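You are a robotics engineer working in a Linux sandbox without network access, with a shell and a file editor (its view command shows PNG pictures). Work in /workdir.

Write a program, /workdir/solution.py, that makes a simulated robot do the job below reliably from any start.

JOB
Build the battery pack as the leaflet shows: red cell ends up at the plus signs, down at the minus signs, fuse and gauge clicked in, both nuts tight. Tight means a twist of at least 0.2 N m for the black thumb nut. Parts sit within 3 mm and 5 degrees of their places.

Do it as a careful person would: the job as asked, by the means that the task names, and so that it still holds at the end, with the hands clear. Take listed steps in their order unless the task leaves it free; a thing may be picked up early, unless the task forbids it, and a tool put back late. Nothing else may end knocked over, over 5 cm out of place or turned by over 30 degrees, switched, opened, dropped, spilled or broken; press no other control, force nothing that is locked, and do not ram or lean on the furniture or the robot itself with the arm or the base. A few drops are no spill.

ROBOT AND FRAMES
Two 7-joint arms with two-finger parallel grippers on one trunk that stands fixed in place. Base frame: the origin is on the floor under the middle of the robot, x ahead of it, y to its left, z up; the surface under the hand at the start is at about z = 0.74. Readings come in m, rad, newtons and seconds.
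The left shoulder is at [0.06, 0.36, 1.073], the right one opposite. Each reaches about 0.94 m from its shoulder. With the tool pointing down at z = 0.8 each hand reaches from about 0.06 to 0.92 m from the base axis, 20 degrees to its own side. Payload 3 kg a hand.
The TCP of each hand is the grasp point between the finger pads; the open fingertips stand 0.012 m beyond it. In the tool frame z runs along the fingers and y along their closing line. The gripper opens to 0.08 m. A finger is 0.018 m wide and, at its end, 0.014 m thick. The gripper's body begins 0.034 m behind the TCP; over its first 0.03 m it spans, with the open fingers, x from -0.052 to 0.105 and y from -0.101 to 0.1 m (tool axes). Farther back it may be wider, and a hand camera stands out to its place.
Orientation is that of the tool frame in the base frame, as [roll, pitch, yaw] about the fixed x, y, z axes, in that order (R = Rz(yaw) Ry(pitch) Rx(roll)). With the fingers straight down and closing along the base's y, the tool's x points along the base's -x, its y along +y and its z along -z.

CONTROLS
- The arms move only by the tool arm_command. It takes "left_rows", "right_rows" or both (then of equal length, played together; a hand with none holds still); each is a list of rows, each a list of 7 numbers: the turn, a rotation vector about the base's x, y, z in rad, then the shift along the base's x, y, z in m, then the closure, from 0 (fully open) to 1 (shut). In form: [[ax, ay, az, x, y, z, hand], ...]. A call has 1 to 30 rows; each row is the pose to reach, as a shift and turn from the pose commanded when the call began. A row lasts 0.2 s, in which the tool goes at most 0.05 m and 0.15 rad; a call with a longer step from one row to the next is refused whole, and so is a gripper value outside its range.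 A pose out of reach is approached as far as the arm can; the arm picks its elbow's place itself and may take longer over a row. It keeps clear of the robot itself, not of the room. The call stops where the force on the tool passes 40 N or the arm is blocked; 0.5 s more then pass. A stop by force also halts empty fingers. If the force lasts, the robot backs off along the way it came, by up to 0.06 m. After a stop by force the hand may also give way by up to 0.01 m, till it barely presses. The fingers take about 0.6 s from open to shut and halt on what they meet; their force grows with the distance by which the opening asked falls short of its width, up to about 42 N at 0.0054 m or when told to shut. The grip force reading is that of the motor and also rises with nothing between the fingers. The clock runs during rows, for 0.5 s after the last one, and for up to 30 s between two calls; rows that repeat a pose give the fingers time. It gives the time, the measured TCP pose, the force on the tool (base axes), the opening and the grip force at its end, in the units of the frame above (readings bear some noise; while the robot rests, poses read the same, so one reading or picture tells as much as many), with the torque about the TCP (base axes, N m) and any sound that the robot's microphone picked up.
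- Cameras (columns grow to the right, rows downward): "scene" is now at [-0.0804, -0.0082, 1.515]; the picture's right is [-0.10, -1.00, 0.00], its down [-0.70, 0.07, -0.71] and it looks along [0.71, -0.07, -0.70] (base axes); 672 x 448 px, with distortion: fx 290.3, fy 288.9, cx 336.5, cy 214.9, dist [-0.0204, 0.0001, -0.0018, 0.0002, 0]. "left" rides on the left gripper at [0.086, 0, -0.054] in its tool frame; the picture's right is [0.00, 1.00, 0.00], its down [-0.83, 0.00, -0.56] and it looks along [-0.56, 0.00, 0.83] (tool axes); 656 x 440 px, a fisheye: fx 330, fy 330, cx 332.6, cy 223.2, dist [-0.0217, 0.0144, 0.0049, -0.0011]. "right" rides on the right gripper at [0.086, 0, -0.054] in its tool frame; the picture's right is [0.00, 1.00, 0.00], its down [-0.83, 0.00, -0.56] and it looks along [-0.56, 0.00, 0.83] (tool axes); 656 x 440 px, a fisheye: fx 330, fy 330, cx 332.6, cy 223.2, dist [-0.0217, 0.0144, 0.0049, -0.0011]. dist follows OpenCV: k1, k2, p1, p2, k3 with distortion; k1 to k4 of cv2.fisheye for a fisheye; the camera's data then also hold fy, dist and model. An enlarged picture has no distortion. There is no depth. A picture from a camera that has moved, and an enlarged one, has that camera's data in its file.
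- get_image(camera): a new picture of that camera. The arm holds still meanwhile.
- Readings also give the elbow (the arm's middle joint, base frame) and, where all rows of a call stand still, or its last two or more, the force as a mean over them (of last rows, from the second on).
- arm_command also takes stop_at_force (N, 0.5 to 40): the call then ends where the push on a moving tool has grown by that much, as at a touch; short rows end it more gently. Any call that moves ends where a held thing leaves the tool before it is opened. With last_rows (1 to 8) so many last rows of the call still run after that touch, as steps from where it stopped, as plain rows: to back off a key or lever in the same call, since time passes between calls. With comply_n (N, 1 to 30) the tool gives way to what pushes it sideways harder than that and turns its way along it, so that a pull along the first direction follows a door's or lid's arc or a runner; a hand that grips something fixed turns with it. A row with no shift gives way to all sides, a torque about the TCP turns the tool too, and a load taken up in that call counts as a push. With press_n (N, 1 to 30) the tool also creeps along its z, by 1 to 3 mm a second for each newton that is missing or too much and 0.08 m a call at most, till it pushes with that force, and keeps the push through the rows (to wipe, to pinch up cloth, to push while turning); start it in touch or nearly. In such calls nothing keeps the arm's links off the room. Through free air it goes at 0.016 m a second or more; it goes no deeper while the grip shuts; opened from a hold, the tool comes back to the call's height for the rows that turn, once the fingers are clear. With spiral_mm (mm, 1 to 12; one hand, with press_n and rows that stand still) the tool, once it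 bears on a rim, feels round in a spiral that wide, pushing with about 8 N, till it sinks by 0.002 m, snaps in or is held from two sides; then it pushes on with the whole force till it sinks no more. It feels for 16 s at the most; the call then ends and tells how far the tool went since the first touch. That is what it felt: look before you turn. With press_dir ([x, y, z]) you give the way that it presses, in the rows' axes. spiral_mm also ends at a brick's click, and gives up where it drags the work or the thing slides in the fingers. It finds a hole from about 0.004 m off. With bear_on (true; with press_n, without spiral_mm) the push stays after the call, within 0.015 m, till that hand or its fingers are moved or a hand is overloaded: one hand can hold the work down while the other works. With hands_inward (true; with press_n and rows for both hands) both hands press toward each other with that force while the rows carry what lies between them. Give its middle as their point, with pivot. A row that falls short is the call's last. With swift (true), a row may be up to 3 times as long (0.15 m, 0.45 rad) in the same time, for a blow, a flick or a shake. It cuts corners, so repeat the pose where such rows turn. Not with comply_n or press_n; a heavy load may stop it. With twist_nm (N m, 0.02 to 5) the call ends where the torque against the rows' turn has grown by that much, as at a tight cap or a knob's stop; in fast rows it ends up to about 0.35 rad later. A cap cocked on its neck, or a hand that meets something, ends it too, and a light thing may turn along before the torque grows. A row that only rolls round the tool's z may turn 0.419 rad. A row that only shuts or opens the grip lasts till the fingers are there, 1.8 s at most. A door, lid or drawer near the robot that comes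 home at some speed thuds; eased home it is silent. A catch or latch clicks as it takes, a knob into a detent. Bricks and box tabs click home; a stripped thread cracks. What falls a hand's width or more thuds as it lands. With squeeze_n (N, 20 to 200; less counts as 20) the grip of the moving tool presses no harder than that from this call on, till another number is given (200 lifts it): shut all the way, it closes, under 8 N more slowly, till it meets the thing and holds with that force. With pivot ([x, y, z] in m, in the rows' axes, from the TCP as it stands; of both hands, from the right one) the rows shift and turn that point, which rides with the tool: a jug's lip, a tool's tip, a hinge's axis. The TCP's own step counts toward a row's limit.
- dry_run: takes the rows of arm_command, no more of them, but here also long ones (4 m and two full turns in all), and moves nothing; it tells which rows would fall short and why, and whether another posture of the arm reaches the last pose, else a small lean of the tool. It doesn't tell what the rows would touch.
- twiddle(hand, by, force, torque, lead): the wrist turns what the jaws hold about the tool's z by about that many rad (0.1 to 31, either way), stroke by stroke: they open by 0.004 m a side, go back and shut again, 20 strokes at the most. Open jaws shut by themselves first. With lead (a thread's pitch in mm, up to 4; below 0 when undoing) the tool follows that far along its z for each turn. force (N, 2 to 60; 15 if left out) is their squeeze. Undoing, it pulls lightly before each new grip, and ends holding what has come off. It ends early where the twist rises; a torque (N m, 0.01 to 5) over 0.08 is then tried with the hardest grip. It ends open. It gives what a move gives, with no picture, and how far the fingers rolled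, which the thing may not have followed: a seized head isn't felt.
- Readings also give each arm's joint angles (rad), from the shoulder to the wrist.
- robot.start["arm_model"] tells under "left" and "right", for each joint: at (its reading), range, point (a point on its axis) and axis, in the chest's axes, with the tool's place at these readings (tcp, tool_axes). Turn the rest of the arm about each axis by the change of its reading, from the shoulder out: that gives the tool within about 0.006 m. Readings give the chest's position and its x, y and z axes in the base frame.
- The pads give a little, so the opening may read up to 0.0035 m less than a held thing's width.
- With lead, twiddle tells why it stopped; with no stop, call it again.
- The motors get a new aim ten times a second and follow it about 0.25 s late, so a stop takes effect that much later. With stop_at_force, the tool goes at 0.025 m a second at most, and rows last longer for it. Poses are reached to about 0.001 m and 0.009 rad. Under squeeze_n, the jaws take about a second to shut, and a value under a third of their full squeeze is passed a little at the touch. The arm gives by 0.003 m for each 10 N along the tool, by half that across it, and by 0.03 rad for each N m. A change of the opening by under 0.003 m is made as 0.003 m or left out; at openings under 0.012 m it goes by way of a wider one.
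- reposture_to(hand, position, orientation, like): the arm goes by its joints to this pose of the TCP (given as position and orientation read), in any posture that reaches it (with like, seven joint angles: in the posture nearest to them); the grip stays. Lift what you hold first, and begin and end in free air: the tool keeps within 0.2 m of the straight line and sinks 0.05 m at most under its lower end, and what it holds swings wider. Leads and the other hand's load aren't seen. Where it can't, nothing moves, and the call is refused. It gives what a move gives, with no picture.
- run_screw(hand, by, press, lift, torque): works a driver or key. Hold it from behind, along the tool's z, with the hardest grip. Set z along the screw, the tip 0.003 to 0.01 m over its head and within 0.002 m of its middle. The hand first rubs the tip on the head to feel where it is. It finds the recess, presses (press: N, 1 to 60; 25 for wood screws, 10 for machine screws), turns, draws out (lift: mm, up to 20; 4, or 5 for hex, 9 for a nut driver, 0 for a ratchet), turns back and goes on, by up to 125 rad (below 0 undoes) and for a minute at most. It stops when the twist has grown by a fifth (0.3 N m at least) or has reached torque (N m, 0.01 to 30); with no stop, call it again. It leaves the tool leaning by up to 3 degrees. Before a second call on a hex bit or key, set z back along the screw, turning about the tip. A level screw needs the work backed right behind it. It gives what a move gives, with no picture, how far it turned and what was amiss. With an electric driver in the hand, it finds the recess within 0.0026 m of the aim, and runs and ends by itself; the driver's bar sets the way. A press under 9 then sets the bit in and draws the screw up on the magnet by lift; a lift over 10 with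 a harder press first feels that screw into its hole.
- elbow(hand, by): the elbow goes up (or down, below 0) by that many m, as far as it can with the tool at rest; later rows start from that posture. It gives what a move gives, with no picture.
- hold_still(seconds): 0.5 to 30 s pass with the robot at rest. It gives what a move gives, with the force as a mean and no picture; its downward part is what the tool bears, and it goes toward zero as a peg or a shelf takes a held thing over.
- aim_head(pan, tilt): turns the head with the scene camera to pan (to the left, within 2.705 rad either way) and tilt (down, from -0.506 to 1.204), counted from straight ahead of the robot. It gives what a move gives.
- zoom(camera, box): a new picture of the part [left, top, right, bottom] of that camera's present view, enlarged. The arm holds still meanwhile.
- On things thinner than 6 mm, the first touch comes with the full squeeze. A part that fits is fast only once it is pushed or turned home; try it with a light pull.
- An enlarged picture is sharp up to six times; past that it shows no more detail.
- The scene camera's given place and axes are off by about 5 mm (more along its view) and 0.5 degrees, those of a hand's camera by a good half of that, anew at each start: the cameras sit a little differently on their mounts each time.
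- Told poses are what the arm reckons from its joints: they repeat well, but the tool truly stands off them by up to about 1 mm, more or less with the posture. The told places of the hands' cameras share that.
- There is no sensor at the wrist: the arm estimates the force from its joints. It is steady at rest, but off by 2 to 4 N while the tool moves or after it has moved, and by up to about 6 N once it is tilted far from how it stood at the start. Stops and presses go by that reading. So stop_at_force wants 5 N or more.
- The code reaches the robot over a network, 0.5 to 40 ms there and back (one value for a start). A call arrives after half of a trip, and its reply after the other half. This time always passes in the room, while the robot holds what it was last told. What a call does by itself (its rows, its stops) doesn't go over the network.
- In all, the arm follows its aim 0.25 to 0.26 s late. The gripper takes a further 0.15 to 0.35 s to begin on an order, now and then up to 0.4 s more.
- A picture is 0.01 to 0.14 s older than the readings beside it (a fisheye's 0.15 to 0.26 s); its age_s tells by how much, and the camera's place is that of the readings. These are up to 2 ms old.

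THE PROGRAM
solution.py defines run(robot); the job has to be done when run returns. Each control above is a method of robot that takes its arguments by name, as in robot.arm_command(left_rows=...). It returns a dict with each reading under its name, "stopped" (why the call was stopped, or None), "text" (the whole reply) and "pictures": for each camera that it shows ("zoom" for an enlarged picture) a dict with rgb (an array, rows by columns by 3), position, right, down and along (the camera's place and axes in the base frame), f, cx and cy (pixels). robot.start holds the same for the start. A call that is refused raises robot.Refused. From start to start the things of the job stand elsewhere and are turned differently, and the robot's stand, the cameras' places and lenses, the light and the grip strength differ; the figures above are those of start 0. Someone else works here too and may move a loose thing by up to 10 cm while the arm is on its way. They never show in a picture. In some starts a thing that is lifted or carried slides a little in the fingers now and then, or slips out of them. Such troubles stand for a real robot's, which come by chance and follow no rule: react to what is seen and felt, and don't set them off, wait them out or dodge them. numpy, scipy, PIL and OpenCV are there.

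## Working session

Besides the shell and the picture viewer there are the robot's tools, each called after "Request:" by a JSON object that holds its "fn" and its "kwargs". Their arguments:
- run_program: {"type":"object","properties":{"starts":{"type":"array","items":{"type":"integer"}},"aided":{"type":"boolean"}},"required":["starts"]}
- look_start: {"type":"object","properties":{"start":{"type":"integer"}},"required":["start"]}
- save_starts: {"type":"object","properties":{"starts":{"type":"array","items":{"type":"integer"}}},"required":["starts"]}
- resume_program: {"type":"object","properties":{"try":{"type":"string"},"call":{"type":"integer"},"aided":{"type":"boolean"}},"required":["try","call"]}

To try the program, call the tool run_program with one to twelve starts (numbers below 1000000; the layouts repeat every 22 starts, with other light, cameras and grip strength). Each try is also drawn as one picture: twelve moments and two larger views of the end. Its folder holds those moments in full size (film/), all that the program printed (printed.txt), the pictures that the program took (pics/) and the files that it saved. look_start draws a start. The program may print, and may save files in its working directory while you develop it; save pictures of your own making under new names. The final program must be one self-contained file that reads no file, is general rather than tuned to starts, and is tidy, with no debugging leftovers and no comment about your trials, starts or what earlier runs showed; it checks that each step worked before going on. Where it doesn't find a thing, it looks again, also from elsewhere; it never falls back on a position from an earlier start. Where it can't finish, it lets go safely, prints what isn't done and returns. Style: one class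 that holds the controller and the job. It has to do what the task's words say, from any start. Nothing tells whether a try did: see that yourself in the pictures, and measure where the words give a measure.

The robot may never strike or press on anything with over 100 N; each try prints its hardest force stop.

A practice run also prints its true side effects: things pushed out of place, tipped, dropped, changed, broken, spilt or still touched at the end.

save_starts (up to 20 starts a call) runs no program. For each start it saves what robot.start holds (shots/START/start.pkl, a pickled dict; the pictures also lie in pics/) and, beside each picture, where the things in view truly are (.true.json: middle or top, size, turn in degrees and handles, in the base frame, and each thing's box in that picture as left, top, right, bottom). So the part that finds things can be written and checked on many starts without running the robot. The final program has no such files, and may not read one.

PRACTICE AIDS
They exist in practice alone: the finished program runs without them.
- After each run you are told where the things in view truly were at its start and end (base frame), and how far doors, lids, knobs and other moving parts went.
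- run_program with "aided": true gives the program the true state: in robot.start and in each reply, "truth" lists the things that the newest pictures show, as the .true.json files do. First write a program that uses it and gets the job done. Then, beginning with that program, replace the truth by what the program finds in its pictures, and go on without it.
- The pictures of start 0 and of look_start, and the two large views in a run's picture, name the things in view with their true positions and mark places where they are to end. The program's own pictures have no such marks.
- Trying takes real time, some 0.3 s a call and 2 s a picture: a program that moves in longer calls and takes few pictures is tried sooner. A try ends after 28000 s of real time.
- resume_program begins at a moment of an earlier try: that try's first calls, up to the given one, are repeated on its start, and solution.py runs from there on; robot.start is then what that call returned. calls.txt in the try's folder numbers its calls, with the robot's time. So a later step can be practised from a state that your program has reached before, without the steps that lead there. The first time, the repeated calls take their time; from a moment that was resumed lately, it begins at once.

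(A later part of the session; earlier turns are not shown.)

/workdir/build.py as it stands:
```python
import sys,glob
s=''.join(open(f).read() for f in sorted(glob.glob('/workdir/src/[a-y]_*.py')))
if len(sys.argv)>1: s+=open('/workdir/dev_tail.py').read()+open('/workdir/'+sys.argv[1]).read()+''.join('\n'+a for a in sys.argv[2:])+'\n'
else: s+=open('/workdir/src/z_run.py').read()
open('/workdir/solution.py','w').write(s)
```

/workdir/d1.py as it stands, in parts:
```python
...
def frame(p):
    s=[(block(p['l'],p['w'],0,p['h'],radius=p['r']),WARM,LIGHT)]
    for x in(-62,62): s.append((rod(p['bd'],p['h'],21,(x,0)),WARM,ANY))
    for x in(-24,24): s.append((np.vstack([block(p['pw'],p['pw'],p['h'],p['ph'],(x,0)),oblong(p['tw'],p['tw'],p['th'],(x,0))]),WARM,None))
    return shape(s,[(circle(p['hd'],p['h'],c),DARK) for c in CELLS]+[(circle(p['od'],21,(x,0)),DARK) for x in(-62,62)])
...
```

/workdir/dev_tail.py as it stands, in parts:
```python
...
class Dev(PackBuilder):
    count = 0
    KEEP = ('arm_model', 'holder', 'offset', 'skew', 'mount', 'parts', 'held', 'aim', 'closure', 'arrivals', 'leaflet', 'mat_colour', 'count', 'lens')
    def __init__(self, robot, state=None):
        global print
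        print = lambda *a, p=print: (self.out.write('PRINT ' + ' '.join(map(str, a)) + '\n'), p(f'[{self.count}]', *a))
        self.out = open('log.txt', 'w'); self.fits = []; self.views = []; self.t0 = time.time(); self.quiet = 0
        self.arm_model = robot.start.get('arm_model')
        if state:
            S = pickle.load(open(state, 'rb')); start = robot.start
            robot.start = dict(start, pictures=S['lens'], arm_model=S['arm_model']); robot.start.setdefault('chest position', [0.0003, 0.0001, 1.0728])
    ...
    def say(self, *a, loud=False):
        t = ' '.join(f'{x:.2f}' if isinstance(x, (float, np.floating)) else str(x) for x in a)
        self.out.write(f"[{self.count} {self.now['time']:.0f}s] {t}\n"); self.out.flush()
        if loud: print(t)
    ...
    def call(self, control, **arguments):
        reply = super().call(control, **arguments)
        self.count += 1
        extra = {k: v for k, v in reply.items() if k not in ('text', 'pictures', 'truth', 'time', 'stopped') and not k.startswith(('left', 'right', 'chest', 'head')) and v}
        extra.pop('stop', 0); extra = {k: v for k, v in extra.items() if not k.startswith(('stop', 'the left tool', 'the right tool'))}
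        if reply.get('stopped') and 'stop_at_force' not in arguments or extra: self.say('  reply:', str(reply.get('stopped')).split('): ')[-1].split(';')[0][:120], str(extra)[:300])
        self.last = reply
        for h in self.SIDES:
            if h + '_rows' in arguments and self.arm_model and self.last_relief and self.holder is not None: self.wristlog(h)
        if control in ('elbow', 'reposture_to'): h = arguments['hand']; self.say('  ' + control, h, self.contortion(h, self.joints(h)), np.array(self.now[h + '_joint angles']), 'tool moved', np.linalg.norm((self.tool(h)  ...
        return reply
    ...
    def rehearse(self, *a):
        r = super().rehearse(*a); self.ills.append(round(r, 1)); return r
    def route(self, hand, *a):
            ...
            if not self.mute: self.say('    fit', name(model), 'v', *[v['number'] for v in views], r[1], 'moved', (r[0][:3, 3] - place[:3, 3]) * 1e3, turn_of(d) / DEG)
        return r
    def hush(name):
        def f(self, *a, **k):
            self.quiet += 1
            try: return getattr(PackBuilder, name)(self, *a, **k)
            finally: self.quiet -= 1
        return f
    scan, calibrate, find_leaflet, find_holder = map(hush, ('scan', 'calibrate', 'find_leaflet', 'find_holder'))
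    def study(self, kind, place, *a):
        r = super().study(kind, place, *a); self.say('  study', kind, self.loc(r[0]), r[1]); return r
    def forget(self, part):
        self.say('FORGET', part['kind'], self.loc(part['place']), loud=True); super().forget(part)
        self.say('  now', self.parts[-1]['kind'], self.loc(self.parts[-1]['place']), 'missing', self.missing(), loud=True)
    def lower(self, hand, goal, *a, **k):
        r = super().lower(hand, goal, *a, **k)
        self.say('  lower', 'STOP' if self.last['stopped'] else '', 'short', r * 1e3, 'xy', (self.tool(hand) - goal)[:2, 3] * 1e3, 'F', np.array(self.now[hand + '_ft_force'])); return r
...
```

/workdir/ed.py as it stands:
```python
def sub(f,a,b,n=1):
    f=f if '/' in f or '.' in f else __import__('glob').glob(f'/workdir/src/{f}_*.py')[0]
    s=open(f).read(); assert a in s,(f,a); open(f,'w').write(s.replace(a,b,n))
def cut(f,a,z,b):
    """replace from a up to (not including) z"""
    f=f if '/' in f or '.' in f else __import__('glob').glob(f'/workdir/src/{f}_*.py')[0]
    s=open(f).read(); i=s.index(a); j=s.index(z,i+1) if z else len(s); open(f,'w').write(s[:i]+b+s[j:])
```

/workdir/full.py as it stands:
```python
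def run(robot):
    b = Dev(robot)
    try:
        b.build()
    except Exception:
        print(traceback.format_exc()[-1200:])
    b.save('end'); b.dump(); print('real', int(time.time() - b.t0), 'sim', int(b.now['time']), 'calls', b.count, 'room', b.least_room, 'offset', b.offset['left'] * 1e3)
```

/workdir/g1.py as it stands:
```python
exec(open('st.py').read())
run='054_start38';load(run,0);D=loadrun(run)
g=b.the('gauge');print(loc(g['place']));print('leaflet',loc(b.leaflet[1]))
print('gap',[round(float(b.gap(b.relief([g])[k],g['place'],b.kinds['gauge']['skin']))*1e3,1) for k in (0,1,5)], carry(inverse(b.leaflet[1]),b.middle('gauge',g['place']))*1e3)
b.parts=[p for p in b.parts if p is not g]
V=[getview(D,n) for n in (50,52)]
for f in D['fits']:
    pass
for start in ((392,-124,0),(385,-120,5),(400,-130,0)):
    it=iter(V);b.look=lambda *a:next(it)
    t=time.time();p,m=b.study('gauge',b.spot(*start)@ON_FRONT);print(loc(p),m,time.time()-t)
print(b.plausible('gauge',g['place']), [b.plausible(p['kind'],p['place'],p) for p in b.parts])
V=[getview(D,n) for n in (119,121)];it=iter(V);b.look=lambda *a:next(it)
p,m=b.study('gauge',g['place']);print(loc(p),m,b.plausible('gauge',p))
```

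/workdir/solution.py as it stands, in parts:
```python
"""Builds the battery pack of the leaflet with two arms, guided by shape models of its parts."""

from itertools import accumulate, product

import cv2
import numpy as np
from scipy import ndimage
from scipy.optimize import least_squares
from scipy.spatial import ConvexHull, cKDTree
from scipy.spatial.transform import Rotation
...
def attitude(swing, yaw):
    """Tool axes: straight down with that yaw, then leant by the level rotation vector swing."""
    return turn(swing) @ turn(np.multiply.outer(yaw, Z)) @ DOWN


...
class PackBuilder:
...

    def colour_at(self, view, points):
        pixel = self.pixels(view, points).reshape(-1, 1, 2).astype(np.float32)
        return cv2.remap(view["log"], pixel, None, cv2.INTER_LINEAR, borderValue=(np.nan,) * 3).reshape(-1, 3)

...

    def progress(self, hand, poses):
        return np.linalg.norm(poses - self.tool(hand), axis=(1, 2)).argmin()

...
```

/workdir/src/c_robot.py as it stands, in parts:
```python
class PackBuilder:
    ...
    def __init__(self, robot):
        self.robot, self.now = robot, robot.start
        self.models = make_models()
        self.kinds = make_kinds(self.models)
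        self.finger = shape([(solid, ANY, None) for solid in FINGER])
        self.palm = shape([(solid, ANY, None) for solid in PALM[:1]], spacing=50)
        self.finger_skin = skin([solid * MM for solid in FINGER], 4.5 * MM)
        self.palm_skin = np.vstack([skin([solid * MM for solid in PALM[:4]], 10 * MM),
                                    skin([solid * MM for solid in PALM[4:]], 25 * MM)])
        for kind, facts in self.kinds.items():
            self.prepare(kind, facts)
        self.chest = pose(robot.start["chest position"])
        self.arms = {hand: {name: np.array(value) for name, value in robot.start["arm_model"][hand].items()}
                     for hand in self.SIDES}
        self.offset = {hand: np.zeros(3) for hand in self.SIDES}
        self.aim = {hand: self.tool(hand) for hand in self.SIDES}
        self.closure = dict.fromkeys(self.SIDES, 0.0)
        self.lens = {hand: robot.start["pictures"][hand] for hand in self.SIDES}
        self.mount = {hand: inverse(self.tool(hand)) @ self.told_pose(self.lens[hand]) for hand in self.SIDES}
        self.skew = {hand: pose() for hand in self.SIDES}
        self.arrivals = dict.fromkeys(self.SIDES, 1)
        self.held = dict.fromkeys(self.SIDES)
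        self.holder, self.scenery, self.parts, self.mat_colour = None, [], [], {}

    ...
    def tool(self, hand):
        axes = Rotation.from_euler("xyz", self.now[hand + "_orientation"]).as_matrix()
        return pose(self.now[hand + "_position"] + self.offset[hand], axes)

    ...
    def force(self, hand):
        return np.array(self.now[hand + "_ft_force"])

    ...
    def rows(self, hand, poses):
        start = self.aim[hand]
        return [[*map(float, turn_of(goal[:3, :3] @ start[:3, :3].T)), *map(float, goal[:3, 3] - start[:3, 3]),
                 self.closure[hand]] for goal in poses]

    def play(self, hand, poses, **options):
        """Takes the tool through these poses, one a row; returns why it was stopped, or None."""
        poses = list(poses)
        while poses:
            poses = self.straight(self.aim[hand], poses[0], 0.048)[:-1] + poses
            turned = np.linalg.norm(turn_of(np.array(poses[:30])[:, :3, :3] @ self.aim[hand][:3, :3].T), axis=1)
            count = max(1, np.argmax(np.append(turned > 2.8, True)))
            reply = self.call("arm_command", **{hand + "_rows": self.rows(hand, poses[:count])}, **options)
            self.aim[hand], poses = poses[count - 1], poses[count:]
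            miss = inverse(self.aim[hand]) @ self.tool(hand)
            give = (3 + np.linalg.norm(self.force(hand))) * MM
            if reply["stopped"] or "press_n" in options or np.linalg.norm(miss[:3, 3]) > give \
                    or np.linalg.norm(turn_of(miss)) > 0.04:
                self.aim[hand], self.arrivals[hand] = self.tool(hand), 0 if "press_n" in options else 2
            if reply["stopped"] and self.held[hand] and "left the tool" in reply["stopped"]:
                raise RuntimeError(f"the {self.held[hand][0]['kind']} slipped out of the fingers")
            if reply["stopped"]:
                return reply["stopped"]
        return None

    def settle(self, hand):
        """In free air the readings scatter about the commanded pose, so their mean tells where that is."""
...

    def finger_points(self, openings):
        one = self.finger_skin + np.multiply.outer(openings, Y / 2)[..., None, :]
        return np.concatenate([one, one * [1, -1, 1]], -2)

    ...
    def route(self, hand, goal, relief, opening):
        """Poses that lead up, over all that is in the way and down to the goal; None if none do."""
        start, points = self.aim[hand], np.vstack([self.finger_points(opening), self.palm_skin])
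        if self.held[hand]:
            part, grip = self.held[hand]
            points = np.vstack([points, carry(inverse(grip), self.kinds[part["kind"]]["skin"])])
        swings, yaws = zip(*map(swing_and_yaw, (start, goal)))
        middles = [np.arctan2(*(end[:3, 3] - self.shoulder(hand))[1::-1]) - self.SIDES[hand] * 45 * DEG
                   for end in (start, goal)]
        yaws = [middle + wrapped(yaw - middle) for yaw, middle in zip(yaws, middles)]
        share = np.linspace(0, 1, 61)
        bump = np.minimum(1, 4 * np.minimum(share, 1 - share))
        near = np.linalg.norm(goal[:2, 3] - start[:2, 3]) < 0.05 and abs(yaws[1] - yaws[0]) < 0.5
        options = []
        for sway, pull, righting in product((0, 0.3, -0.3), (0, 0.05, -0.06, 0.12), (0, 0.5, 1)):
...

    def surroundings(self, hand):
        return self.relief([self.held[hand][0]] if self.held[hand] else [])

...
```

```bash
cd /workdir && export OMP_NUM_THREADS=1; cat > e3.py <<'E'
from ed import *
import re,glob
sub('c','''        return None

''' if open('src/c_robot.py').read().endswith('None\n\n') else 'xx', '''        return None

''')
s=open('src/c_robot.py').read().rstrip('\n')+'\n';open('src/c_robot.py','w').write(s)
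sub('a','''"""Builds the battery pack of the leaflet with two arms, guided by shape models of its parts."""''',
'''"""Builds the battery pack of the leaflet with two arms, guided by shape models of its parts.

The hand cameras find the holder, and then each loose part, by fitting the models' edges to their pictures.
A part goes to its seat in one or more hops; a hop takes it and puts it on a free spot (a stage), upright
into a foam block or the fuse's stand (a nest), or into the pack (its goal). Each hop ends with a look at
the part, and a part that is not where it should be is looked for and planned for anew.

Places and poses are 4 x 4 frames in the base frame, in m; the kit's measures are given in mm.
"""''')
docs={
'turn':'The rotation matrix of a rotation vector.',
'turn_of':"The rotation vector of a matrix or a frame.",
'carry':'Points given in one frame, or in each of many, as seen from outside it.',
'block':'The corners of an upright box with round or bevelled edges.',
'rod':'The corners of an upright cylinder.',
'girth':'The middle one of the three extents of these points, from mm to m.',
'widened':'A map of heights in which all is wider by so many cells.',
'swing_and_yaw':'The inverse of attitude.',
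'make_models':"The shapes of the kit's parts and of the things that stand round them.",
'call':'Uses one of the robot\'s controls, and keeps its newest readings.',
'tool':'The measured pose of a tool.',
'rows':'Tool poses as rows for arm_command.',
'glide':'Moves a tool straight to a pose, and rests there for so many rows.',
'told_pose':"The camera's pose as a picture tells it.",
'eye':"The camera's true pose at each of these tool poses.",
'view_of':"A picture with its camera's true pose, and the parts of the hand that screen things in it.",
'height':'What a map of heights holds below these points.',
'finger_points':"Points on both fingers, in the tool's frame.",
'home':'The pose at which a hand is out of the way.',
'surroundings':'The relief of all but what this hand holds.',
'the':'The one part of this kind.',
'item':'A part as (model, place).',
'find_holder':'Looks for the holder from high above, from one place after another.',
'colour_at':'The log(R, G, B) that a picture shows at these points; not a number outside it.',
'missing':'The kinds of which not all parts have been found.',
'admit':'Takes the findings (place, match) that match better than least for parts; plugs only once studied.',
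'survey':'Finds the holder, calibrates both hand cameras on it, and finds the leaflet and all loose parts.',
'press':'Pushes straight down with this force.',
'let_go':'Opens the jaws; what they held stays where it is.',
'progress':'Which of these poses the tool is nearest to.',
'vacant':'The seats in which no part has been built in.',
'sits':'Whether a part at this place is well within the bounds of its seat.',
}
for f in sorted(glob.glob('src/*.py')):
    s=open(f).read()
    for n,d in docs.items():
        s=re.sub(r'(?m)^( {0,4})(def %s\(.*\):\n)(?! *""")'%n,lambda m:m[1]+m[2]+m[1]+'    """'+d+'"""\n',s)
    open(f,'w').write(s)
sub('dev_tail.py',"if reply.get('stopped') and 'stop_at_force' not in arguments or extra:","if reply.get('stopped') and ('stop_at_force' not in arguments or '40' in reply['stopped']) or extra:")
sub('dev_tail.py',"        self.last = reply\n","        self.last = reply\n        if reply.get('stopped') and reply['stopped'][:60] not in self.stops: self.stops.add(reply['stopped'][:60]); self.say('  stoptext', reply['stopped'][:300])\n")
sub('dev_tail.py',"    count = 0\n","    count = 0; stops = set()\n")
sub('dev_tail.py',"self.ills.append(round(r, 1))","self.ills.append(round(float(r), 1))")
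E
python e3.py; python build.py; awk 'length>120{print FILENAME": "FNR": "length}' solution.py; python - <<'E'
import re
s=open('/workdir/solution.py').read()
print(len(s.splitlines()), [s[:m.start()].count('\n') for m in re.finditer(r'\n\n\n    ',s)], [s[:m.start()].count('\n') for m in re.finditer(r'[^\n]\n\n(def|class) ',s)], re.findall(r' +\n',s))
exec(s)
E
python g1.py; python build.py full.py; cp -r src bak/src_055
```

```text
2008 [790] [] []
[ 45.  162.9  31.9] tilt 39.7 yaw -3.7
leaflet [-80.6 172.5  -3.5] tilt 1.0 yaw -3.8
gap [4.4, 2.5, -5.2] [126.43   0.85  31.2 ]
[ 392.8 -124.4    3.5] tilt 74.6 yaw -142.8 0.7859107754031996 11.29655385017395
[ 392.8 -124.4    3.5] tilt 74.6 yaw -142.8 0.7859107754031996 10.671777963638306
[ 392.8 -124.4    3.5] tilt 74.6 yaw -142.8 0.7861637217138896 9.874156713485718
False [True, True, True, True, True, True, True, True, True, True, True, True, True, True, True, True, True]
[ 46.8 167.5  25.6] tilt 52.4 yaw -5.2 0.4273369595860309 FalseTraceback (most recent call last):
  File "/workdir/e3.py", line 3, in <module>
    sub('c','''        return None
    ~~~^^^^^^^^^^^^^^^^^^^^^^^^^^^
    
    
    ''' if open('src/c_robot.py').read().endswith('None\n\n') else 'xx', '''        return None
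    ^^^^^^^^^^^^^^^^^^^^^^^^^^^^^^^^^^^^^^^^^^^^^^^^^^^^^^^^^^^^^^^^^^^^^^^^^^^^^^^^^^^^^^^^^^^
    
    
    ''')
    ^^^^
  File "/workdir/ed.py", line 3, in sub
    s=open(f).read(); assert a in s,(f,a); open(f,'w').write(s.replace(a,b,n))
                             ^^^^^^
AssertionError: ('/workdir/src/c_robot.py', 'xx')
```

```bash
cd /workdir && export OMP_NUM_THREADS=1; python - <<'E'
s=open('e3.py').read();i=s.index("sub('c','''        return None");j=s.index("s=open('src/c_robot.py')");open('e3.py','w').write(s[:i]+s[j:])
E
python e3.py; python build.py; awk 'length>120{print FILENAME": "FNR": "length}' solution.py; python - <<'E'
import re
s=open('/workdir/solution.py').read()
print(len(s.splitlines()), [s[:m.start()].count('\n') for m in re.finditer(r'\n\n\n    ',s)], [s[:m.start()].count('\n') for m in re.finditer(r'[^\n]\n\n(def|class) ',s)], re.findall(r' +\n',s))
exec(s)
E
grep -n -B3 -A1 "fitting models" solution.py; tail -c 200 src/c_robot.py | cat -A | tail -4; head -2 src/d_vision.py | cat -A | cut -c1-60
```

```text
2046 [] [] []
817-            if np.isfinite(cost[index]) and self.approach(hand, tools[index], 0.08):
818-                return self.snap(hand, point, radius)
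819-        return None
820:    # ------------------------------------------------------------ fitting models to pictures
821-
      for index in np.argsort(cost)[:3]:$
            if np.isfinite(cost[index]) and self.approach(hand, tools[index], 0.08):$
                return self.snap(hand, point, radius)$
        return None$
    # ------------------------------------------------------
$
```

```bash
cd /workdir && export OMP_NUM_THREADS=1; echo >> src/c_robot.py; python build.py; grep -n -B2 -A1 "fitting models" solution.py; cp solution.py final_055.py; python build.py full.py; rm -rf bak/src_055; cp -r src bak/src_055; timeout 250 python q3.py a 3 17 2>&1 | tail -6 | cut -c1-400
```

```text
819-        return None
820-
821:    # ------------------------------------------------------------ fitting models to pictures
822-
3 [ 0.67 -0.1 ] 21 hops fraL8/7(0.5) linL0/0(0.0) linL0/0(0.0) boaR10/7(0.2) fusL22/22~>s(13.1) fusL50/37>n(6.6) fusR0/0(0.0) gauR0/0>s(7.8) gauL45/45>n(4.8) gauL0/0(0.0) hooR0/0(0.0) nutR0/0(0.0) nutR0/0(0.0)
17 [0.77 0.05] 21 hops holL0/0>s(3.0) fusL46/38>n(9.1) holL0/0(0.0) fraL8/7(0.0) linL0/0(0.0) linR30/30(1.7) boaL6/0(0.2) fusR22/22(1.3) gauL45/45>n(5.3) gauL0/0(0.0) hooR22/22(0.4) nutR7/7(0.0) nutR30/30(1.1)
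```

Request:
{"fn": "run_program", "kwargs": {"starts": [88,89,90,91,92,93,94,95,96,97,98]}}

```text
start 88: the program ran to its end; ended at 1174 s after 632 calls; force stops 0; side effects: none; picture: runs/055_start88/film.png
truly, at the start (base frame, m): pack cell middle [0.616, 0.32, 0.78], turned -173.0 degrees; pack cell middle [0.65, 0.281, 0.78], turned -90.0 degrees; pack cell middle [0.65, 0.227, 0.78], turned -90.0 degrees; pack cell middle [0.627, 0.103, 0.78], turned -4.0 degrees; pack cell middle [0.712, 0.335, 0.78], turned -90.0 degrees; pack cell middle [0.754, 0.292, 0.78], turned -77.0 degrees; pack cell middle [0.737, 0.218, 0.78], turned 151.0 degrees; pack cell middle [0.712, 0.173, 0.78], turned -90.0 degrees; cell frame middle [0.836, 0.216, 0.758], turned 178.0 degrees; link plate middle [0.704, -0.047, 0.753], turned 2.0 degrees; link plate middle [0.882, 0.102, 0.753], turned -54.0 degrees; protection board middle [0.607, -0.315, 0.759], turned 58.0 degrees; pack hood middle [0.853, -0.362, 0.764], turned -92.0 degrees; pack fuse middle [0.705, -0.201, 0.751], turned -123.0 degrees; gauge module middle [0.705, -0.426, 0.746], turned 9.0 degrees; black thumb nut middle [0.766, -0.279, 0.756], turned 34.0 degrees
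truly, at the end (base frame, m): pack cell middle [0.788, 0.036, 0.786], turned 127.0 degrees; pack cell middle [0.788, 0.012, 0.786], turned -121.0 degrees; pack cell middle [0.788, -0.036, 0.786], turned -106.0 degrees; pack cell middle [0.764, -0.012, 0.786], turned -19.0 degrees; pack cell middle [0.764, -0.036, 0.786], turned -120.0 degrees; pack cell middle [0.788, -0.012, 0.786], turned -92.0 degrees; pack cell middle [0.764, 0.036, 0.786], turned 45.0 degrees; pack cell middle [0.764, 0.012, 0.786], turned -105.0 degrees; cell frame middle [0.776, 0.0, 0.818], turned 90.0 degrees; link plate middle [0.776, -0.024, 0.824], turned 90.0 degrees; link plate middle [0.776, 0.024, 0.824], turned 0.0 degrees; protection board middle [0.776, 0.0, 0.836], turned -90.0 degrees; pack hood middle [0.776, 0.0, 0.842], turned -90.0 degrees; pack fuse middle [0.767, 0.034, 0.842], turned 90.0 degrees; gauge module middle [0.765, -0.034, 0.842], turned -90.0 degrees; black thumb nut middle [0.776, 0.062, 0.866], turned 58.0 degrees
[631] The pack is built.
[632] real 1844 sim 1174 calls 632 room (0.032, 236) offset [-0.  -0.   0.1]

start 89: the program ran to its end; ended at 1392 s after 759 calls; force stops 0; side effects: none; picture: runs/055_start89/film.png
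truly, at the start (base frame, m): pack cell middle [0.603, 0.34, 0.78], turned 26.0 degrees; pack cell middle [0.65, 0.281, 0.78], turned -90.0 degrees; pack cell middle [0.65, 0.227, 0.78], turned -90.0 degrees; pack cell middle [0.61, 0.146, 0.78], turned -67.0 degrees; pack cell middle [0.712, 0.335, 0.78], turned -90.0 degrees; pack cell middle [0.739, 0.291, 0.78], turned 30.0 degrees; pack cell middle [0.712, 0.227, 0.78], turned -90.0 degrees; pack cell middle [0.712, 0.173, 0.78], turned -90.0 degrees; cell frame middle [0.837, 0.181, 0.758], turned 164.0 degrees; link plate middle [0.858, -0.021, 0.753], turned 37.0 degrees; link plate middle [0.683, -0.104, 0.753], turned 75.0 degrees; protection board middle [0.624, -0.332, 0.755], turned 21.0 degrees; pack hood middle [0.828, -0.235, 0.764], turned -90.0 degrees; pack fuse middle [0.854, -0.125, 0.751], turned -153.0 degrees; gauge module middle [0.891, -0.267, 0.754], turned 102.0 degrees; black thumb nut middle [0.738, -0.296, 0.756], turned -90.0 degrees
truly, at the end (base frame, m): pack cell middle [0.788, 0.037, 0.786], turned -34.0 degrees; pack cell middle [0.788, 0.013, 0.786], turned -120.0 degrees; pack cell middle [0.788, -0.035, 0.786], turned -135.0 degrees; pack cell middle [0.764, -0.011, 0.786], turned -82.0 degrees; pack cell middle [0.764, -0.035, 0.786], turned -120.0 degrees; pack cell middle [0.788, -0.011, 0.786], turned 16.0 degrees; pack cell middle [0.764, 0.037, 0.786], turned 166.0 degrees; pack cell middle [0.764, 0.013, 0.786], turned -105.0 degrees; cell frame middle [0.776, 0.001, 0.818], turned 90.0 degrees; link plate middle [0.776, -0.023, 0.824], turned 90.0 degrees; protection board middle [0.777, 0.001, 0.836], turned -90.0 degrees; pack hood middle [0.777, 0.001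, 0.842], turned -90.0 degrees; gauge module middle [0.766, -0.033, 0.842], turned -90.0 degrees; black thumb nut middle [0.776, -0.061, 0.866], turned -73.0 degrees; black thumb nut middle [0.776, 0.063, 0.866], turned -88.0 degrees
[92] FORGET link [21.1 83.3  0. ] tilt 0.0 yaw 127.1
[96]   now link [-54.4 101.9   0. ] tilt 0.0 yaw 122.0 missing []
[758] The pack is built.
[759] real 2100 sim 1392 calls 759 room (0.021, 120) offset [1.2 1.  0.4]

start 90: the program ran to its end; ended at 1543 s after 805 calls; force stops 0; side effects: none; picture: runs/055_start90/film.png
truly, at the start (base frame, m): pack cell middle [0.566, 0.337, 0.78], turned -169.0 degrees; pack cell middle [0.6, 0.281, 0.78], turned -90.0 degrees; pack cell middle [0.6, 0.227, 0.78], turned -90.0 degrees; pack cell middle [0.546, 0.16, 0.78], turned 123.0 degrees; pack cell middle [0.662, 0.335, 0.78], turned -90.0 degrees; pack cell middle [0.692, 0.266, 0.78], turned -157.0 degrees; pack cell middle [0.662, 0.227, 0.78], turned -90.0 degrees; pack cell middle [0.662, 0.173, 0.78], turned -90.0 degrees; cell frame middle [0.777, 0.221, 0.758], turned -76.0 degrees; link plate middle [0.612, 0.086, 0.753], turned 83.0 degrees; link plate middle [0.549, -0.088, 0.753], turned -93.0 degrees; protection board middle [0.567, -0.337, 0.755], turned -56.0 degrees; pack hood middle [0.82, -0.349, 0.764], turned 136.0 degrees; pack fuse middle [0.711, -0.201, 0.751], turned 52.0 degrees; gauge module middle [0.699, -0.398, 0.75], turned -127.0 degrees; black thumb nut middle [0.688, -0.296, 0.756], turned -90.0 degrees
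truly, at the end (base frame, m): pack cell middle [0.738, -0.011, 0.786], turned 162.0 degrees; pack cell middle [0.714, -0.035, 0.786], turned -172.0 degrees; pack cell middle [0.714, 0.013, 0.786], turned -105.0 degrees; pack cell middle [0.714, -0.011, 0.786], turned 108.0 degrees; pack cell middle [0.738, -0.035, 0.786], turned -119.0 degrees; pack cell middle [0.714, 0.037, 0.786], turned 100.0 degrees; pack cell middle [0.738, 0.037, 0.786], turned -134.0 degrees; pack cell middle [0.737, 0.013, 0.786], turned -101.0 degrees; cell frame middle [0.726, 0.001, 0.818], turned -90.0 degrees; link plate middle [0.726, 0.025, 0.824], turned 0.0 degrees; link plate middle [0.726, -0.023, 0.824], turned -89.0 degrees; protection board middle [0.726, 0.002, 0.836], turned -90.0 degrees; pack hood middle [0.726, 0.001, 0.842], turned -90.0 degrees; pack fuse middle [0.716, 0.035, 0.842], turned 90.0 degrees; gauge module middle [0.715, -0.032, 0.842], turned -90.0 degrees; black thumb nut middle [0.725, 0.063, 0.866], turned -21.0 degrees
[151] the cell slipped out of the fingers
[155] FORGET cell [-257.9 -116.8  107.1] tilt 0.2 yaw 92.1
[161]   now cell [-299.1  -99.7    9.2] tilt 90.0 yaw -3.6 missing []
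[237] the link slipped out of the fingers
[241] FORGET link [-76.8 -96.3  85.6] tilt 0.2 yaw 159.7
[243]   now link [ -85.7 -119.7    0. ] tilt 0.0 yaw 166.5 missing []
[279] the fuse is not held as it should be
[280] PARK
[292] FORGET fuse [ 119.1 -110.     3.5] tilt 90.0 yaw 149.9
[300]   now fuse [111.4 -98.8   2.7] tilt 90.0 yaw 16.4 missing []
[405] the gauge slipped out of the fingers
[409] FORGET gauge [-136.5 -105.    90.2] tilt 3.2 yaw 124.1
[445]   now gauge [-105.9 -110.    12.9] tilt 0.0 yaw 12.1 missing []
[470] FORGET gauge [-105.5 -136.9   18.9] tilt 83.2 yaw 119.7
[478]   now gauge [-106.8 -137.5    6.5] tilt 90.0 yaw 120.0 missing []
[804] The pack is built.
[805] real 2330 sim 1542 calls 805 room (0.078, 209) offset [ 0.8 -0.  -0.6]

start 91: the program ran to its end; ended at 491 s after 207 calls; force stops 0; side effects: none; picture: runs/055_start91/film.png
truly, at the start (base frame, m): pack cell middle [0.522, 0.277, 0.78], turned -146.0 degrees; pack cell middle [0.55, 0.181, 0.78], turned -90.0 degrees; pack cell middle [0.55, 0.127, 0.78], turned -90.0 degrees; pack cell middle [0.516, 0.003, 0.78], turned 99.0 degrees; pack cell middle [0.612, 0.235, 0.78], turned -90.0 degrees; pack cell middle [0.612, 0.181, 0.78], turned -90.0 degrees; pack cell middle [0.647, 0.151, 0.78], turned -114.0 degrees; pack cell middle [0.612, 0.073, 0.78], turned -90.0 degrees; cell frame middle [0.786, 0.169, 0.758], turned -175.0 degrees; link plate middle [0.685, 0.064, 0.753], turned 125.0 degrees; link plate middle [0.541, -0.22, 0.753], turned 106.0 degrees; protection board middle [0.544, -0.401, 0.762], turned 81.0 degrees; pack hood middle [0.728, -0.335, 0.764], turned -90.0 degrees; pack fuse middle [0.6, -0.287, 0.751], turned -169.0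 degrees; gauge module middle [0.603, -0.48, 0.754], turned -76.0 degrees; black thumb nut middle [0.72, -0.441, 0.756], turned -146.0 degrees
truly, at the end (base frame, m): pack cell middle [0.657, -0.078, 0.788], turned 153.0 degrees; pack cell middle [0.656, -0.15, 0.79], turned -122.0 degrees; pack cell middle [0.632, -0.101, 0.789], turned -103.0 degrees; pack cell middle [0.633, -0.077, 0.788], turned 113.0 degrees; pack cell middle [0.657, -0.102, 0.789], turned -102.0 degrees; pack cell middle [0.657, -0.126, 0.789], turned -122.0 degrees; pack cell middle [0.632, -0.125, 0.789], turned -145.0 degrees; pack cell middle [0.632, -0.15, 0.79], turned -44.0 degrees; cell frame middle [0.724, 0.181, 0.758], turned 149.0 degrees; link plate middle [0.685, 0.065, 0.753], turned 125.0 degrees; link plate middle [0.541, -0.22, 0.753], turned 106.0 degrees; protection board middle [0.544, -0.402, 0.762], turned 81.0 degrees; pack hood middle [0.728, -0.334, 0.764], turned -90.0 degrees; pack fuse middle [0.6, -0.287, 0.751], turned -169.0 degrees; gauge module middle [0.603, -0.48, 0.754], turned -76.0 degrees; black thumb nut middle [0.72, -0.44, 0.756], turned -146.0 degrees
[196] the frame does not go in
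[197] PARK
[198] Stopped: it found no way there; nothing moved. Not done: frame, link plates, board, fuse, gauge, hood, thumb nuts.
[199] PARK
[206] real 758 sim 491 calls 206 room (0.14, 119) offset [-0.6  0.8  0.7]

start 92: the program ran to its end; ended at 1621 s after 885 calls; force stops 0; side effects: none; picture: runs/055_start92/film.png
truly, at the start (base frame, m): pack cell middle [0.663, 0.242, 0.78], turned -137.0 degrees; pack cell middle [0.7, 0.181, 0.78], turned -90.0 degrees; pack cell middle [0.7, 0.127, 0.78], turned -90.0 degrees; pack cell middle [0.655, 0.046, 0.78], turned -78.0 degrees; pack cell middle [0.762, 0.235, 0.78], turned -90.0 degrees; pack cell middle [0.789, 0.185, 0.78], turned -86.0 degrees; pack cell middle [0.796, 0.148, 0.78], turned 97.0 degrees; pack cell middle [0.762, 0.073, 0.78], turned -90.0 degrees; cell frame middle [0.884, 0.157, 0.758], turned -120.0 degrees; link plate middle [0.73, 0.003, 0.753], turned -139.0 degrees; link plate middle [0.908, -0.114, 0.753], turned -23.0 degrees; protection board middle [0.68, -0.326, 0.763], turned -61.0 degrees; pack hood middle [0.922, -0.368, 0.764], turned -6.0 degrees; pack fuse middle [0.822, -0.313, 0.751], turned 72.0 degrees; gauge module middle [0.746, -0.485, 0.754], turned 158.0 degrees; black thumb nut middle [0.843, -0.442, 0.756], turned 25.0 degrees
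truly, at the end (base frame, m): pack cell middle [0.815, -0.064, 0.786], turned -145.0 degrees; pack cell middle [0.839, -0.135, 0.786], turned -120.0 degrees; pack cell middle [0.815, -0.087, 0.786], turned -79.0 degrees; pack cell middle [0.814, -0.112, 0.786], turned -49.0 degrees; pack cell middle [0.815, -0.136, 0.786], turned 170.0 degrees; pack cell middle [0.839, -0.064, 0.786], turned 168.0 degrees; pack cell middle [0.839, -0.111, 0.786], turned 101.0 degrees; pack cell middle [0.839, -0.087, 0.786], turned -86.0 degrees; cell frame middle [0.827, -0.099, 0.818], turned -90.0 degrees; link plate middle [0.827, -0.075, 0.824], turned 0.0 degrees; protection board middle [0.827, -0.1, 0.836], turned -90.0 degrees; pack hood middle [0.827, -0.099, 0.842], turned -90.0 degrees; pack fuse middle [0.817, -0.066, 0.842], turned 90.0 degrees; gauge module middle [0.816, -0.134, 0.842], turned -90.0 degrees; black thumb nut middle [0.826, -0.161, 0.866], turned 82.0 degrees; black thumb nut middle [0.826, -0.037, 0.866], turned -122.0 degrees
[78] the link slipped out of the fingers
[82] FORGET link [14.2 78.4 74.3] tilt 1.5 yaw 154.9
[84]   now link [16.3 82.3  0. ] tilt 0.0 yaw 163.2 missing []
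[92] the link is not held as it should be
[93] PARK
[105] FORGET link [  40.  -110.1    0.4] tilt 0.2 yaw 59.9
[107]   now link [  36.5 -109.2    0. ] tilt 0.0 yaw 177.5 missing []
[237] the cell slipped out of the fingers
[241] FORGET cell [-264.3 -119.2  106.9] tilt 0.6 yaw -3.9
[249]   now cell [-310.4 -128.5    9.2] tilt 90.0 yaw -85.4 missing []
[274] the cell slipped out of the fingers
[278] FORGET cell [-171.  -124.1  106.1] tilt 0.7 yaw 73.8
[281]   now cell [-173.2 -125.5   32. ] tilt 0.0 yaw 90.0 missing []
[380] FORGET link [  36.5 -109.2    0. ] tilt 0.0 yaw 177.5
[382]   now link [ 129.2 -104.4    0. ] tilt 0.0 yaw 88.6 missing []
[419] the board slipped out of the fingers
[423] FORGET board [ 221.7 -143.2   84.7] tilt 9.0 yaw 28.4
[425]   now board [ 226.  -139.9    6.8] tilt 9.4 yaw 28.5 missing []
[884] The pack is built.
[885] real 2346 sim 1621 calls 885 room (0.028, 368) offset [0.6 0.4 0.3]

start 93: the program ran to its end; ended at 1252 s after 695 calls; force stops 0; side effects: none; picture: runs/055_start93/film.png
truly, at the start (base frame, m): pack cell middle [0.602, 0.25, 0.78], turned 42.0 degrees; pack cell middle [0.65, 0.181, 0.78], turned -90.0 degrees; pack cell middle [0.65, 0.127, 0.78], turned -90.0 degrees; pack cell middle [0.664, 0.015, 0.78], turned 12.0 degrees; pack cell middle [0.712, 0.235, 0.78], turned -90.0 degrees; pack cell middle [0.712, 0.181, 0.78], turned -90.0 degrees; pack cell middle [0.751, 0.162, 0.78], turned 103.0 degrees; pack cell middle [0.712, 0.073, 0.78], turned -90.0 degrees; cell frame middle [0.847, 0.137, 0.758], turned -52.0 degrees; link plate middle [0.642, -0.119, 0.753], turned -19.0 degrees; link plate middle [0.847, -0.161, 0.753], turned -1.0 degrees; protection board middle [0.673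, -0.388, 0.763], turned 104.0 degrees; pack hood middle [0.806, -0.416, 0.764], turned -98.0 degrees; pack fuse middle [0.737, -0.225, 0.751], turned 109.0 degrees; gauge module middle [0.707, -0.494, 0.752], turned 42.0 degrees; black thumb nut middle [0.885, -0.378, 0.756], turned 133.0 degrees
truly, at the end (base frame, m): pack cell middle [0.763, -0.064, 0.786], turned 26.0 degrees; pack cell middle [0.788, -0.136, 0.786], turned 136.0 degrees; pack cell middle [0.764, -0.087, 0.786], turned -120.0 degrees; pack cell middle [0.787, -0.112, 0.786], turned -3.0 degrees; pack cell middle [0.764, -0.136, 0.786], turned -121.0 degrees; pack cell middle [0.764, -0.112, 0.786], turned -135.0 degrees; pack cell middle [0.787, -0.064, 0.786], turned 163.0 degrees; pack cell middle [0.788, -0.088, 0.786], turned -105.0 degrees; cell frame middle [0.776, -0.1, 0.818], turned 90.0 degrees; link plate middle [0.776, -0.123, 0.824], turned 90.0 degrees; link plate middle [0.776, -0.076, 0.824], turned -89.0 degrees; protection board middle [0.776, -0.1, 0.836], turned -90.0 degrees; pack hood middle [0.776, -0.1, 0.842], turned -90.0 degrees; pack fuse middle [0.766, -0.066, 0.842], turned 90.0 degrees; gauge module middle [0.765, -0.134, 0.842], turned -90.0 degrees; black thumb nut middle [0.775, -0.038, 0.866], turned -156.0 degrees
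[423] FORGET hood [315.7  31.    0. ] tilt 0.0 yaw -7.8
[427]   now hood [238.5  26.1   0. ] tilt 0.0 yaw -6.4 missing []
[694] The pack is built.
[695] real 1936 sim 1252 calls 695 room (0.056, 65) offset [-1.5  0.3  0.8]

start 94: the program ran to its end; ended at 1255 s after 681 calls; force stops 0; side effects: none; picture: runs/055_start94/film.png
truly, at the start (base frame, m): pack cell middle [0.642, 0.262, 0.78], turned -113.0 degrees; pack cell middle [0.65, 0.181, 0.78], turned -90.0 degrees; pack cell middle [0.65, 0.127, 0.78], turned -90.0 degrees; pack cell middle [0.612, 0.092, 0.78], turned 149.0 degrees; pack cell middle [0.712, 0.235, 0.78], turned -90.0 degrees; pack cell middle [0.712, 0.181, 0.78], turned -90.0 degrees; pack cell middle [0.753, 0.123, 0.78], turned 77.0 degrees; pack cell middle [0.712, 0.073, 0.78], turned -90.0 degrees; cell frame middle [0.846, 0.069, 0.758], turned 74.0 degrees; link plate middle [0.67, -0.093, 0.753], turned 119.0 degrees; link plate middle [0.626, 0.002, 0.753], turned -55.0 degrees; protection board middle [0.616, -0.413, 0.76], turned 87.0 degrees; pack hood middle [0.828, -0.335, 0.764], turned -90.0 degrees; pack fuse middle [0.707, -0.228, 0.751], turned 86.0 degrees; gauge module middle [0.87, -0.447, 0.754], turned -117.0 degrees; black thumb nut middle [0.738, -0.396, 0.756], turned -90.0 degrees
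truly, at the end (base frame, m): pack cell middle [0.788, -0.063, 0.786], turned -66.0 degrees; pack cell middle [0.788, -0.135, 0.786], turned 135.0 degrees; pack cell middle [0.788, -0.087, 0.786], turned -109.0 degrees; pack cell middle [0.788, -0.112, 0.786], turned 122.0 degrees; pack cell middle [0.764, -0.136, 0.786], turned 0.0 degrees; pack cell middle [0.764, -0.112, 0.786], turned -135.0 degrees; pack cell middle [0.764, -0.063, 0.786], turned 79.0 degrees; pack cell middle [0.764, -0.087, 0.786], turned -105.0 degrees; cell frame middle [0.776, -0.099, 0.818], turned 90.0 degrees; link plate middle [0.776, -0.123, 0.824], turned 0.0 degrees; link plate middle [0.776, -0.075, 0.824], turned 0.0 degrees; protection board middle [0.776, -0.099, 0.836], turned -90.0 degrees; pack hood middle [0.776, -0.099, 0.842], turned -90.0 degrees; pack fuse middle [0.766, -0.065, 0.842], turned 90.0 degrees; black thumb nut middle [0.776, -0.161, 0.866], turned -57.0 degrees; black thumb nut middle [0.776, -0.037, 0.866], turned -67.0 degrees
[107] the cell slipped out of the fingers
[111] FORGET cell [-340.5 -142.8  109.1] tilt 3.8 yaw 91.9
[114]   now cell [-358.9 -131.    32.5] tilt 0.0 yaw 90.0 missing []
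[237] the board slipped out of the fingers
[241] FORGET board [136.9 -98.9 108.5] tilt 11.7 yaw -79.1
[243]   now board [163.4 -93.    7.3] tilt 9.5 yaw -83.6 missing []
[258] FORGET fuse [127.5 -72.    2.7] tilt 90.0 yaw -3.8
[264]   now fuse [116.7 -75.5   2.7] tilt 90.0 yaw -161.8 missing []
[680] The pack is built.
[681] real 2030 sim 1255 calls 681 room (0.087, 305) offset [ 0.7 -0.6  0. ]

start 95: the program ran to its end; ended at 1116 s after 609 calls; force stops 0; side effects: none; picture: runs/055_start95/film.png
truly, at the start (base frame, m): pack cell middle [0.51, 0.219, 0.78], turned -70.0 degrees; pack cell middle [0.55, 0.131, 0.78], turned -90.0 degrees; pack cell middle [0.55, 0.077, 0.78], turned -90.0 degrees; pack cell middle [0.52, 0.019, 0.78], turned 129.0 degrees; pack cell middle [0.612, 0.185, 0.78], turned -90.0 degrees; pack cell middle [0.652, 0.103, 0.78], turned -179.0 degrees; pack cell middle [0.64, 0.057, 0.78], turned -162.0 degrees; pack cell middle [0.612, 0.023, 0.78], turned -90.0 degrees; cell frame middle [0.765, 0.117, 0.758], turned -100.0 degrees; link plate middle [0.76, -0.212, 0.753], turned 46.0 degrees; link plate middle [0.595, -0.245, 0.753], turned -175.0 degrees; protection board middle [0.535, -0.374, 0.755], turned -27.0 degrees; pack hood middle [0.807, -0.417, 0.764], turned -175.0 degrees; pack fuse middle [0.709, -0.371, 0.751], turned -56.0 degrees; gauge module middle [0.623, -0.585, 0.746], turned 54.0 degrees; black thumb nut middle [0.644, -0.483, 0.756], turned 82.0 degrees
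truly, at the end (base frame, m): pack cell middle [0.687, -0.113, 0.786], turned -11.0 degrees; pack cell middle [0.663, -0.137, 0.786], turned -120.0 degrees; pack cell middle [0.687, -0.186, 0.786], turned -105.0 degrees; pack cell middle [0.687, -0.161, 0.786], turned 101.0 degrees; pack cell middle [0.687, -0.138, 0.786], turned -120.0 degrees; pack cell middle [0.663, -0.113, 0.786], turned -164.0 degrees; pack cell middle [0.664, -0.161, 0.786], turned -169.0 degrees; pack cell middle [0.663, -0.185, 0.786], turned -45.0 degrees; cell frame middle [0.675, -0.149, 0.818], turned -90.0 degrees; link plate middle [0.675, -0.125, 0.824], turned 0.0 degrees; link plate middle [0.675, -0.173, 0.824], turned -90.0 degrees; protection board middle [0.675, -0.149, 0.836], turned -90.0 degrees; pack hood middle [0.675, -0.15, 0.842], turned -90.0 degrees; pack fuse middle [0.665, -0.115, 0.842], turned 90.0 degrees; gauge module middle [0.664, -0.183, 0.842], turned -90.0 degrees; black thumb nut middle [0.675, -0.211, 0.866], turned 129.0 degrees
[608] The pack is built.
[609] real 1793 sim 1116 calls 609 room (0.043, 238) offset [0.1 0.4 0.3]

start 96: the program ran to its end; ended at 1250 s after 686 calls; force stops 0; side effects: none; picture: runs/055_start96/film.png
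truly, at the start (base frame, m): pack cell middle [0.488, 0.271, 0.78], turned 107.0 degrees; pack cell middle [0.55, 0.231, 0.78], turned -90.0 degrees; pack cell middle [0.55, 0.177, 0.78], turned -90.0 degrees; pack cell middle [0.566, 0.097, 0.78], turned 4.0 degrees; pack cell middle [0.612, 0.285, 0.78], turned -90.0 degrees; pack cell middle [0.612, 0.231, 0.78], turned -90.0 degrees; pack cell middle [0.637, 0.164, 0.78], turned 173.0 degrees; pack cell middle [0.612, 0.123, 0.78], turned -90.0 degrees; cell frame middle [0.708, 0.204, 0.758], turned -90.0 degrees; link plate middle [0.585, 0.033, 0.753], turned -42.0 degrees; link plate middle [0.756, 0.071, 0.753], turned -91.0 degrees; protection board middle [0.532, -0.405, 0.758], turned 68.0 degrees; pack hood middle [0.728, -0.285, 0.764], turned -90.0 degrees; pack fuse middle [0.65, -0.25, 0.751], turned 49.0 degrees; gauge module middle [0.702, -0.393, 0.754], turned 70.0 degrees; black thumb nut middle [0.627, -0.329, 0.756], turned 28.0 degrees
truly, at the end (base frame, m): pack cell middle [0.663, -0.014, 0.786], turned 92.0 degrees; pack cell middle [0.687, -0.085, 0.786], turned -105.0 degrees; pack cell middle [0.664, -0.037, 0.786], turned -105.0 degrees; pack cell middle [0.688, -0.062, 0.786], turned 4.0 degrees; pack cell middle [0.663, -0.085, 0.786], turned -60.0 degrees; pack cell middle [0.688, -0.013, 0.786], turned -135.0 degrees; pack cell middle [0.663, -0.061, 0.786], turned 158.0 degrees; pack cell middle [0.687, -0.037, 0.786], turned -105.0 degrees; cell frame middle [0.676, -0.049, 0.818], turned -90.0 degrees; link plate middle [0.676, -0.026, 0.824], turned 90.0 degrees; link plate middle [0.675, -0.073, 0.824], turned -90.0 degrees; protection board middle [0.676, -0.05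, 0.836], turned -90.0 degrees; pack hood middle [0.676, -0.05, 0.842], turned -90.0 degrees; pack fuse middle [0.666, -0.016, 0.842], turned 90.0 degrees; gauge module middle [0.664, -0.084, 0.842], turned -90.0 degrees; black thumb nut middle [0.676, 0.012, 0.866], turned 53.0 degrees
[225] the fuse is not held as it should be
[226] PARK
[239] FORGET fuse [-200.3   10.1    3.3] tilt 89.9 yaw -90.5
[245]   now fuse [-203.4   11.5    2.7] tilt 90.0 yaw -45.8 missing []
[685] The pack is built.
[686] real 1922 sim 1250 calls 686 room (0.055, 177) offset [0.2 0.2 0.3]

start 97: the program ran to its end; ended at 1166 s after 636 calls; force stops 0; side effects: none; picture: runs/055_start97/film.png
truly, at the start (base frame, m): pack cell middle [0.543, 0.335, 0.78], turned 180.0 degrees; pack cell middle [0.6, 0.281, 0.78], turned -90.0 degrees; pack cell middle [0.6, 0.227, 0.78], turned -90.0 degrees; pack cell middle [0.599, 0.136, 0.78], turned -152.0 degrees; pack cell middle [0.662, 0.335, 0.78], turned -90.0 degrees; pack cell middle [0.662, 0.281, 0.78], turned -90.0 degrees; pack cell middle [0.662, 0.227, 0.78], turned -90.0 degrees; pack cell middle [0.662, 0.173, 0.78], turned -90.0 degrees; cell frame middle [0.765, 0.196, 0.758], turned 47.0 degrees; link plate middle [0.825, 0.083, 0.753], turned 170.0 degrees; link plate middle [0.589, 0.041, 0.753], turned 61.0 degrees; protection board middle [0.801, -0.379, 0.755], turned 166.0 degrees; pack hood middle [0.575, -0.364, 0.764], turned 75.0 degrees; pack fuse middle [0.691, -0.139, 0.751], turned 114.0 degrees; gauge module middle [0.874, -0.245, 0.751], turned 170.0 degrees; black thumb nut middle [0.698, -0.275, 0.756], turned -14.0 degrees
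truly, at the end (base frame, m): pack cell middle [0.714, -0.011, 0.786], turned 149.0 degrees; pack cell middle [0.738, 0.012, 0.786], turned -105.0 degrees; pack cell middle [0.713, -0.035, 0.786], turned -60.0 degrees; pack cell middle [0.714, 0.036, 0.786], turned -137.0 degrees; pack cell middle [0.714, 0.013, 0.786], turned -120.0 degrees; pack cell middle [0.738, 0.036, 0.786], turned -149.0 degrees; pack cell middle [0.738, -0.011, 0.786], turned -105.0 degrees; pack cell middle [0.738, -0.035, 0.786], turned -105.0 degrees; cell frame middle [0.726, 0.0, 0.818], turned 90.0 degrees; link plate middle [0.726, 0.024, 0.824], turned -91.0 degrees; link plate middle [0.726, -0.024, 0.824], turned 0.0 degrees; protection board middle [0.726, 0.001, 0.836], turned -90.0 degrees; pack hood middle [0.726, 0.0, 0.842], turned -90.0 degrees; pack fuse middle [0.716, 0.035, 0.842], turned 90.0 degrees; gauge module middle [0.715, -0.033, 0.843], turned -90.0 degrees; black thumb nut middle [0.726, 0.063, 0.866], turned -24.0 degrees
[635] The pack is built.
[636] real 1879 sim 1166 calls 636 room (0.041, 197) offset [ 0.4  0.9 -0.5]

start 98: the program ran to its end; ended at 435 s after 232 calls; force stops 0; side effects: none; picture: runs/055_start98/film.png
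truly, at the start (base frame, m): pack cell middle [0.617, 0.419, 0.78], turned 73.0 degrees; pack cell middle [0.65, 0.331, 0.78], turned -90.0 degrees; pack cell middle [0.65, 0.277, 0.78], turned -90.0 degrees; pack cell middle [0.658, 0.15, 0.78], turned -128.0 degrees; pack cell middle [0.712, 0.385, 0.78], turned -90.0 degrees; pack cell middle [0.712, 0.331, 0.78], turned -90.0 degrees; pack cell middle [0.739, 0.287, 0.78], turned -152.0 degrees; pack cell middle [0.712, 0.223, 0.78], turned -90.0 degrees; cell frame middle [0.806, 0.326, 0.758], turned 95.0 degrees; link plate middle [0.689, 0.048, 0.753], turned -142.0 degrees; link plate middle [0.6, 0.027, 0.753], turned 171.0 degrees; protection board middle [0.655, -0.185, 0.763], turned -90.0 degrees; pack hood middle [0.862, -0.261, 0.764], turned 66.0 degrees; pack fuse middle [0.822, -0.123, 0.751], turned 8.0 degrees; gauge module middle [0.743, -0.348, 0.75], turned 119.0 degrees; black thumb nut middle [0.738, -0.246, 0.756], turned -90.0 degrees
truly, at the end (base frame, m): pack cell middle [0.787, 0.087, 0.786], turned -16.0 degrees; pack cell middle [0.763, 0.014, 0.786], turned -75.0 degrees; pack cell middle [0.787, 0.014, 0.786], turned -150.0 degrees; pack cell middle [0.763, 0.087, 0.786], turned 142.0 degrees; pack cell middle [0.763, 0.062, 0.786], turned -120.0 degrees; pack cell middle [0.763, 0.038, 0.786], turned -121.0 degrees; pack cell middle [0.787, 0.038, 0.786], turned 178.0 degrees; pack cell middle [0.787, 0.063, 0.786], turned -90.0 degrees; cell frame middle [0.775, 0.05, 0.818], turned 90.0 degrees; link plate middle [0.775, 0.027, 0.824], turned 180.0 degrees; link plate middle [0.775, 0.074, 0.824], turned 180.0 degrees; protection board middle [0.775, 0.05, 0.836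], turned -90.0 degrees; pack hood middle [0.862, -0.261, 0.764], turned 66.0 degrees; pack fuse middle [0.869, -0.048, 0.751], turned 9.0 degrees; gauge module middle [0.743, -0.348, 0.75], turned 119.0 degrees; black thumb nut middle [0.738, -0.246, 0.756], turned -90.0 degrees
[221] FORGET fuse [171.1  46.4   2.7] tilt 90.0 yaw 98.5
[231]   now fuse [95.5 94.4  2.7] tilt 90.0 yaw 98.6 missing []
[231] Stopped: there is no way to fit the fuse. Not done: fuse, gauge, hood, thumb nuts.
[232] real 596 sim 435 calls 232 room (0.117, 192) offset [-0.   1.1  0.1]
```

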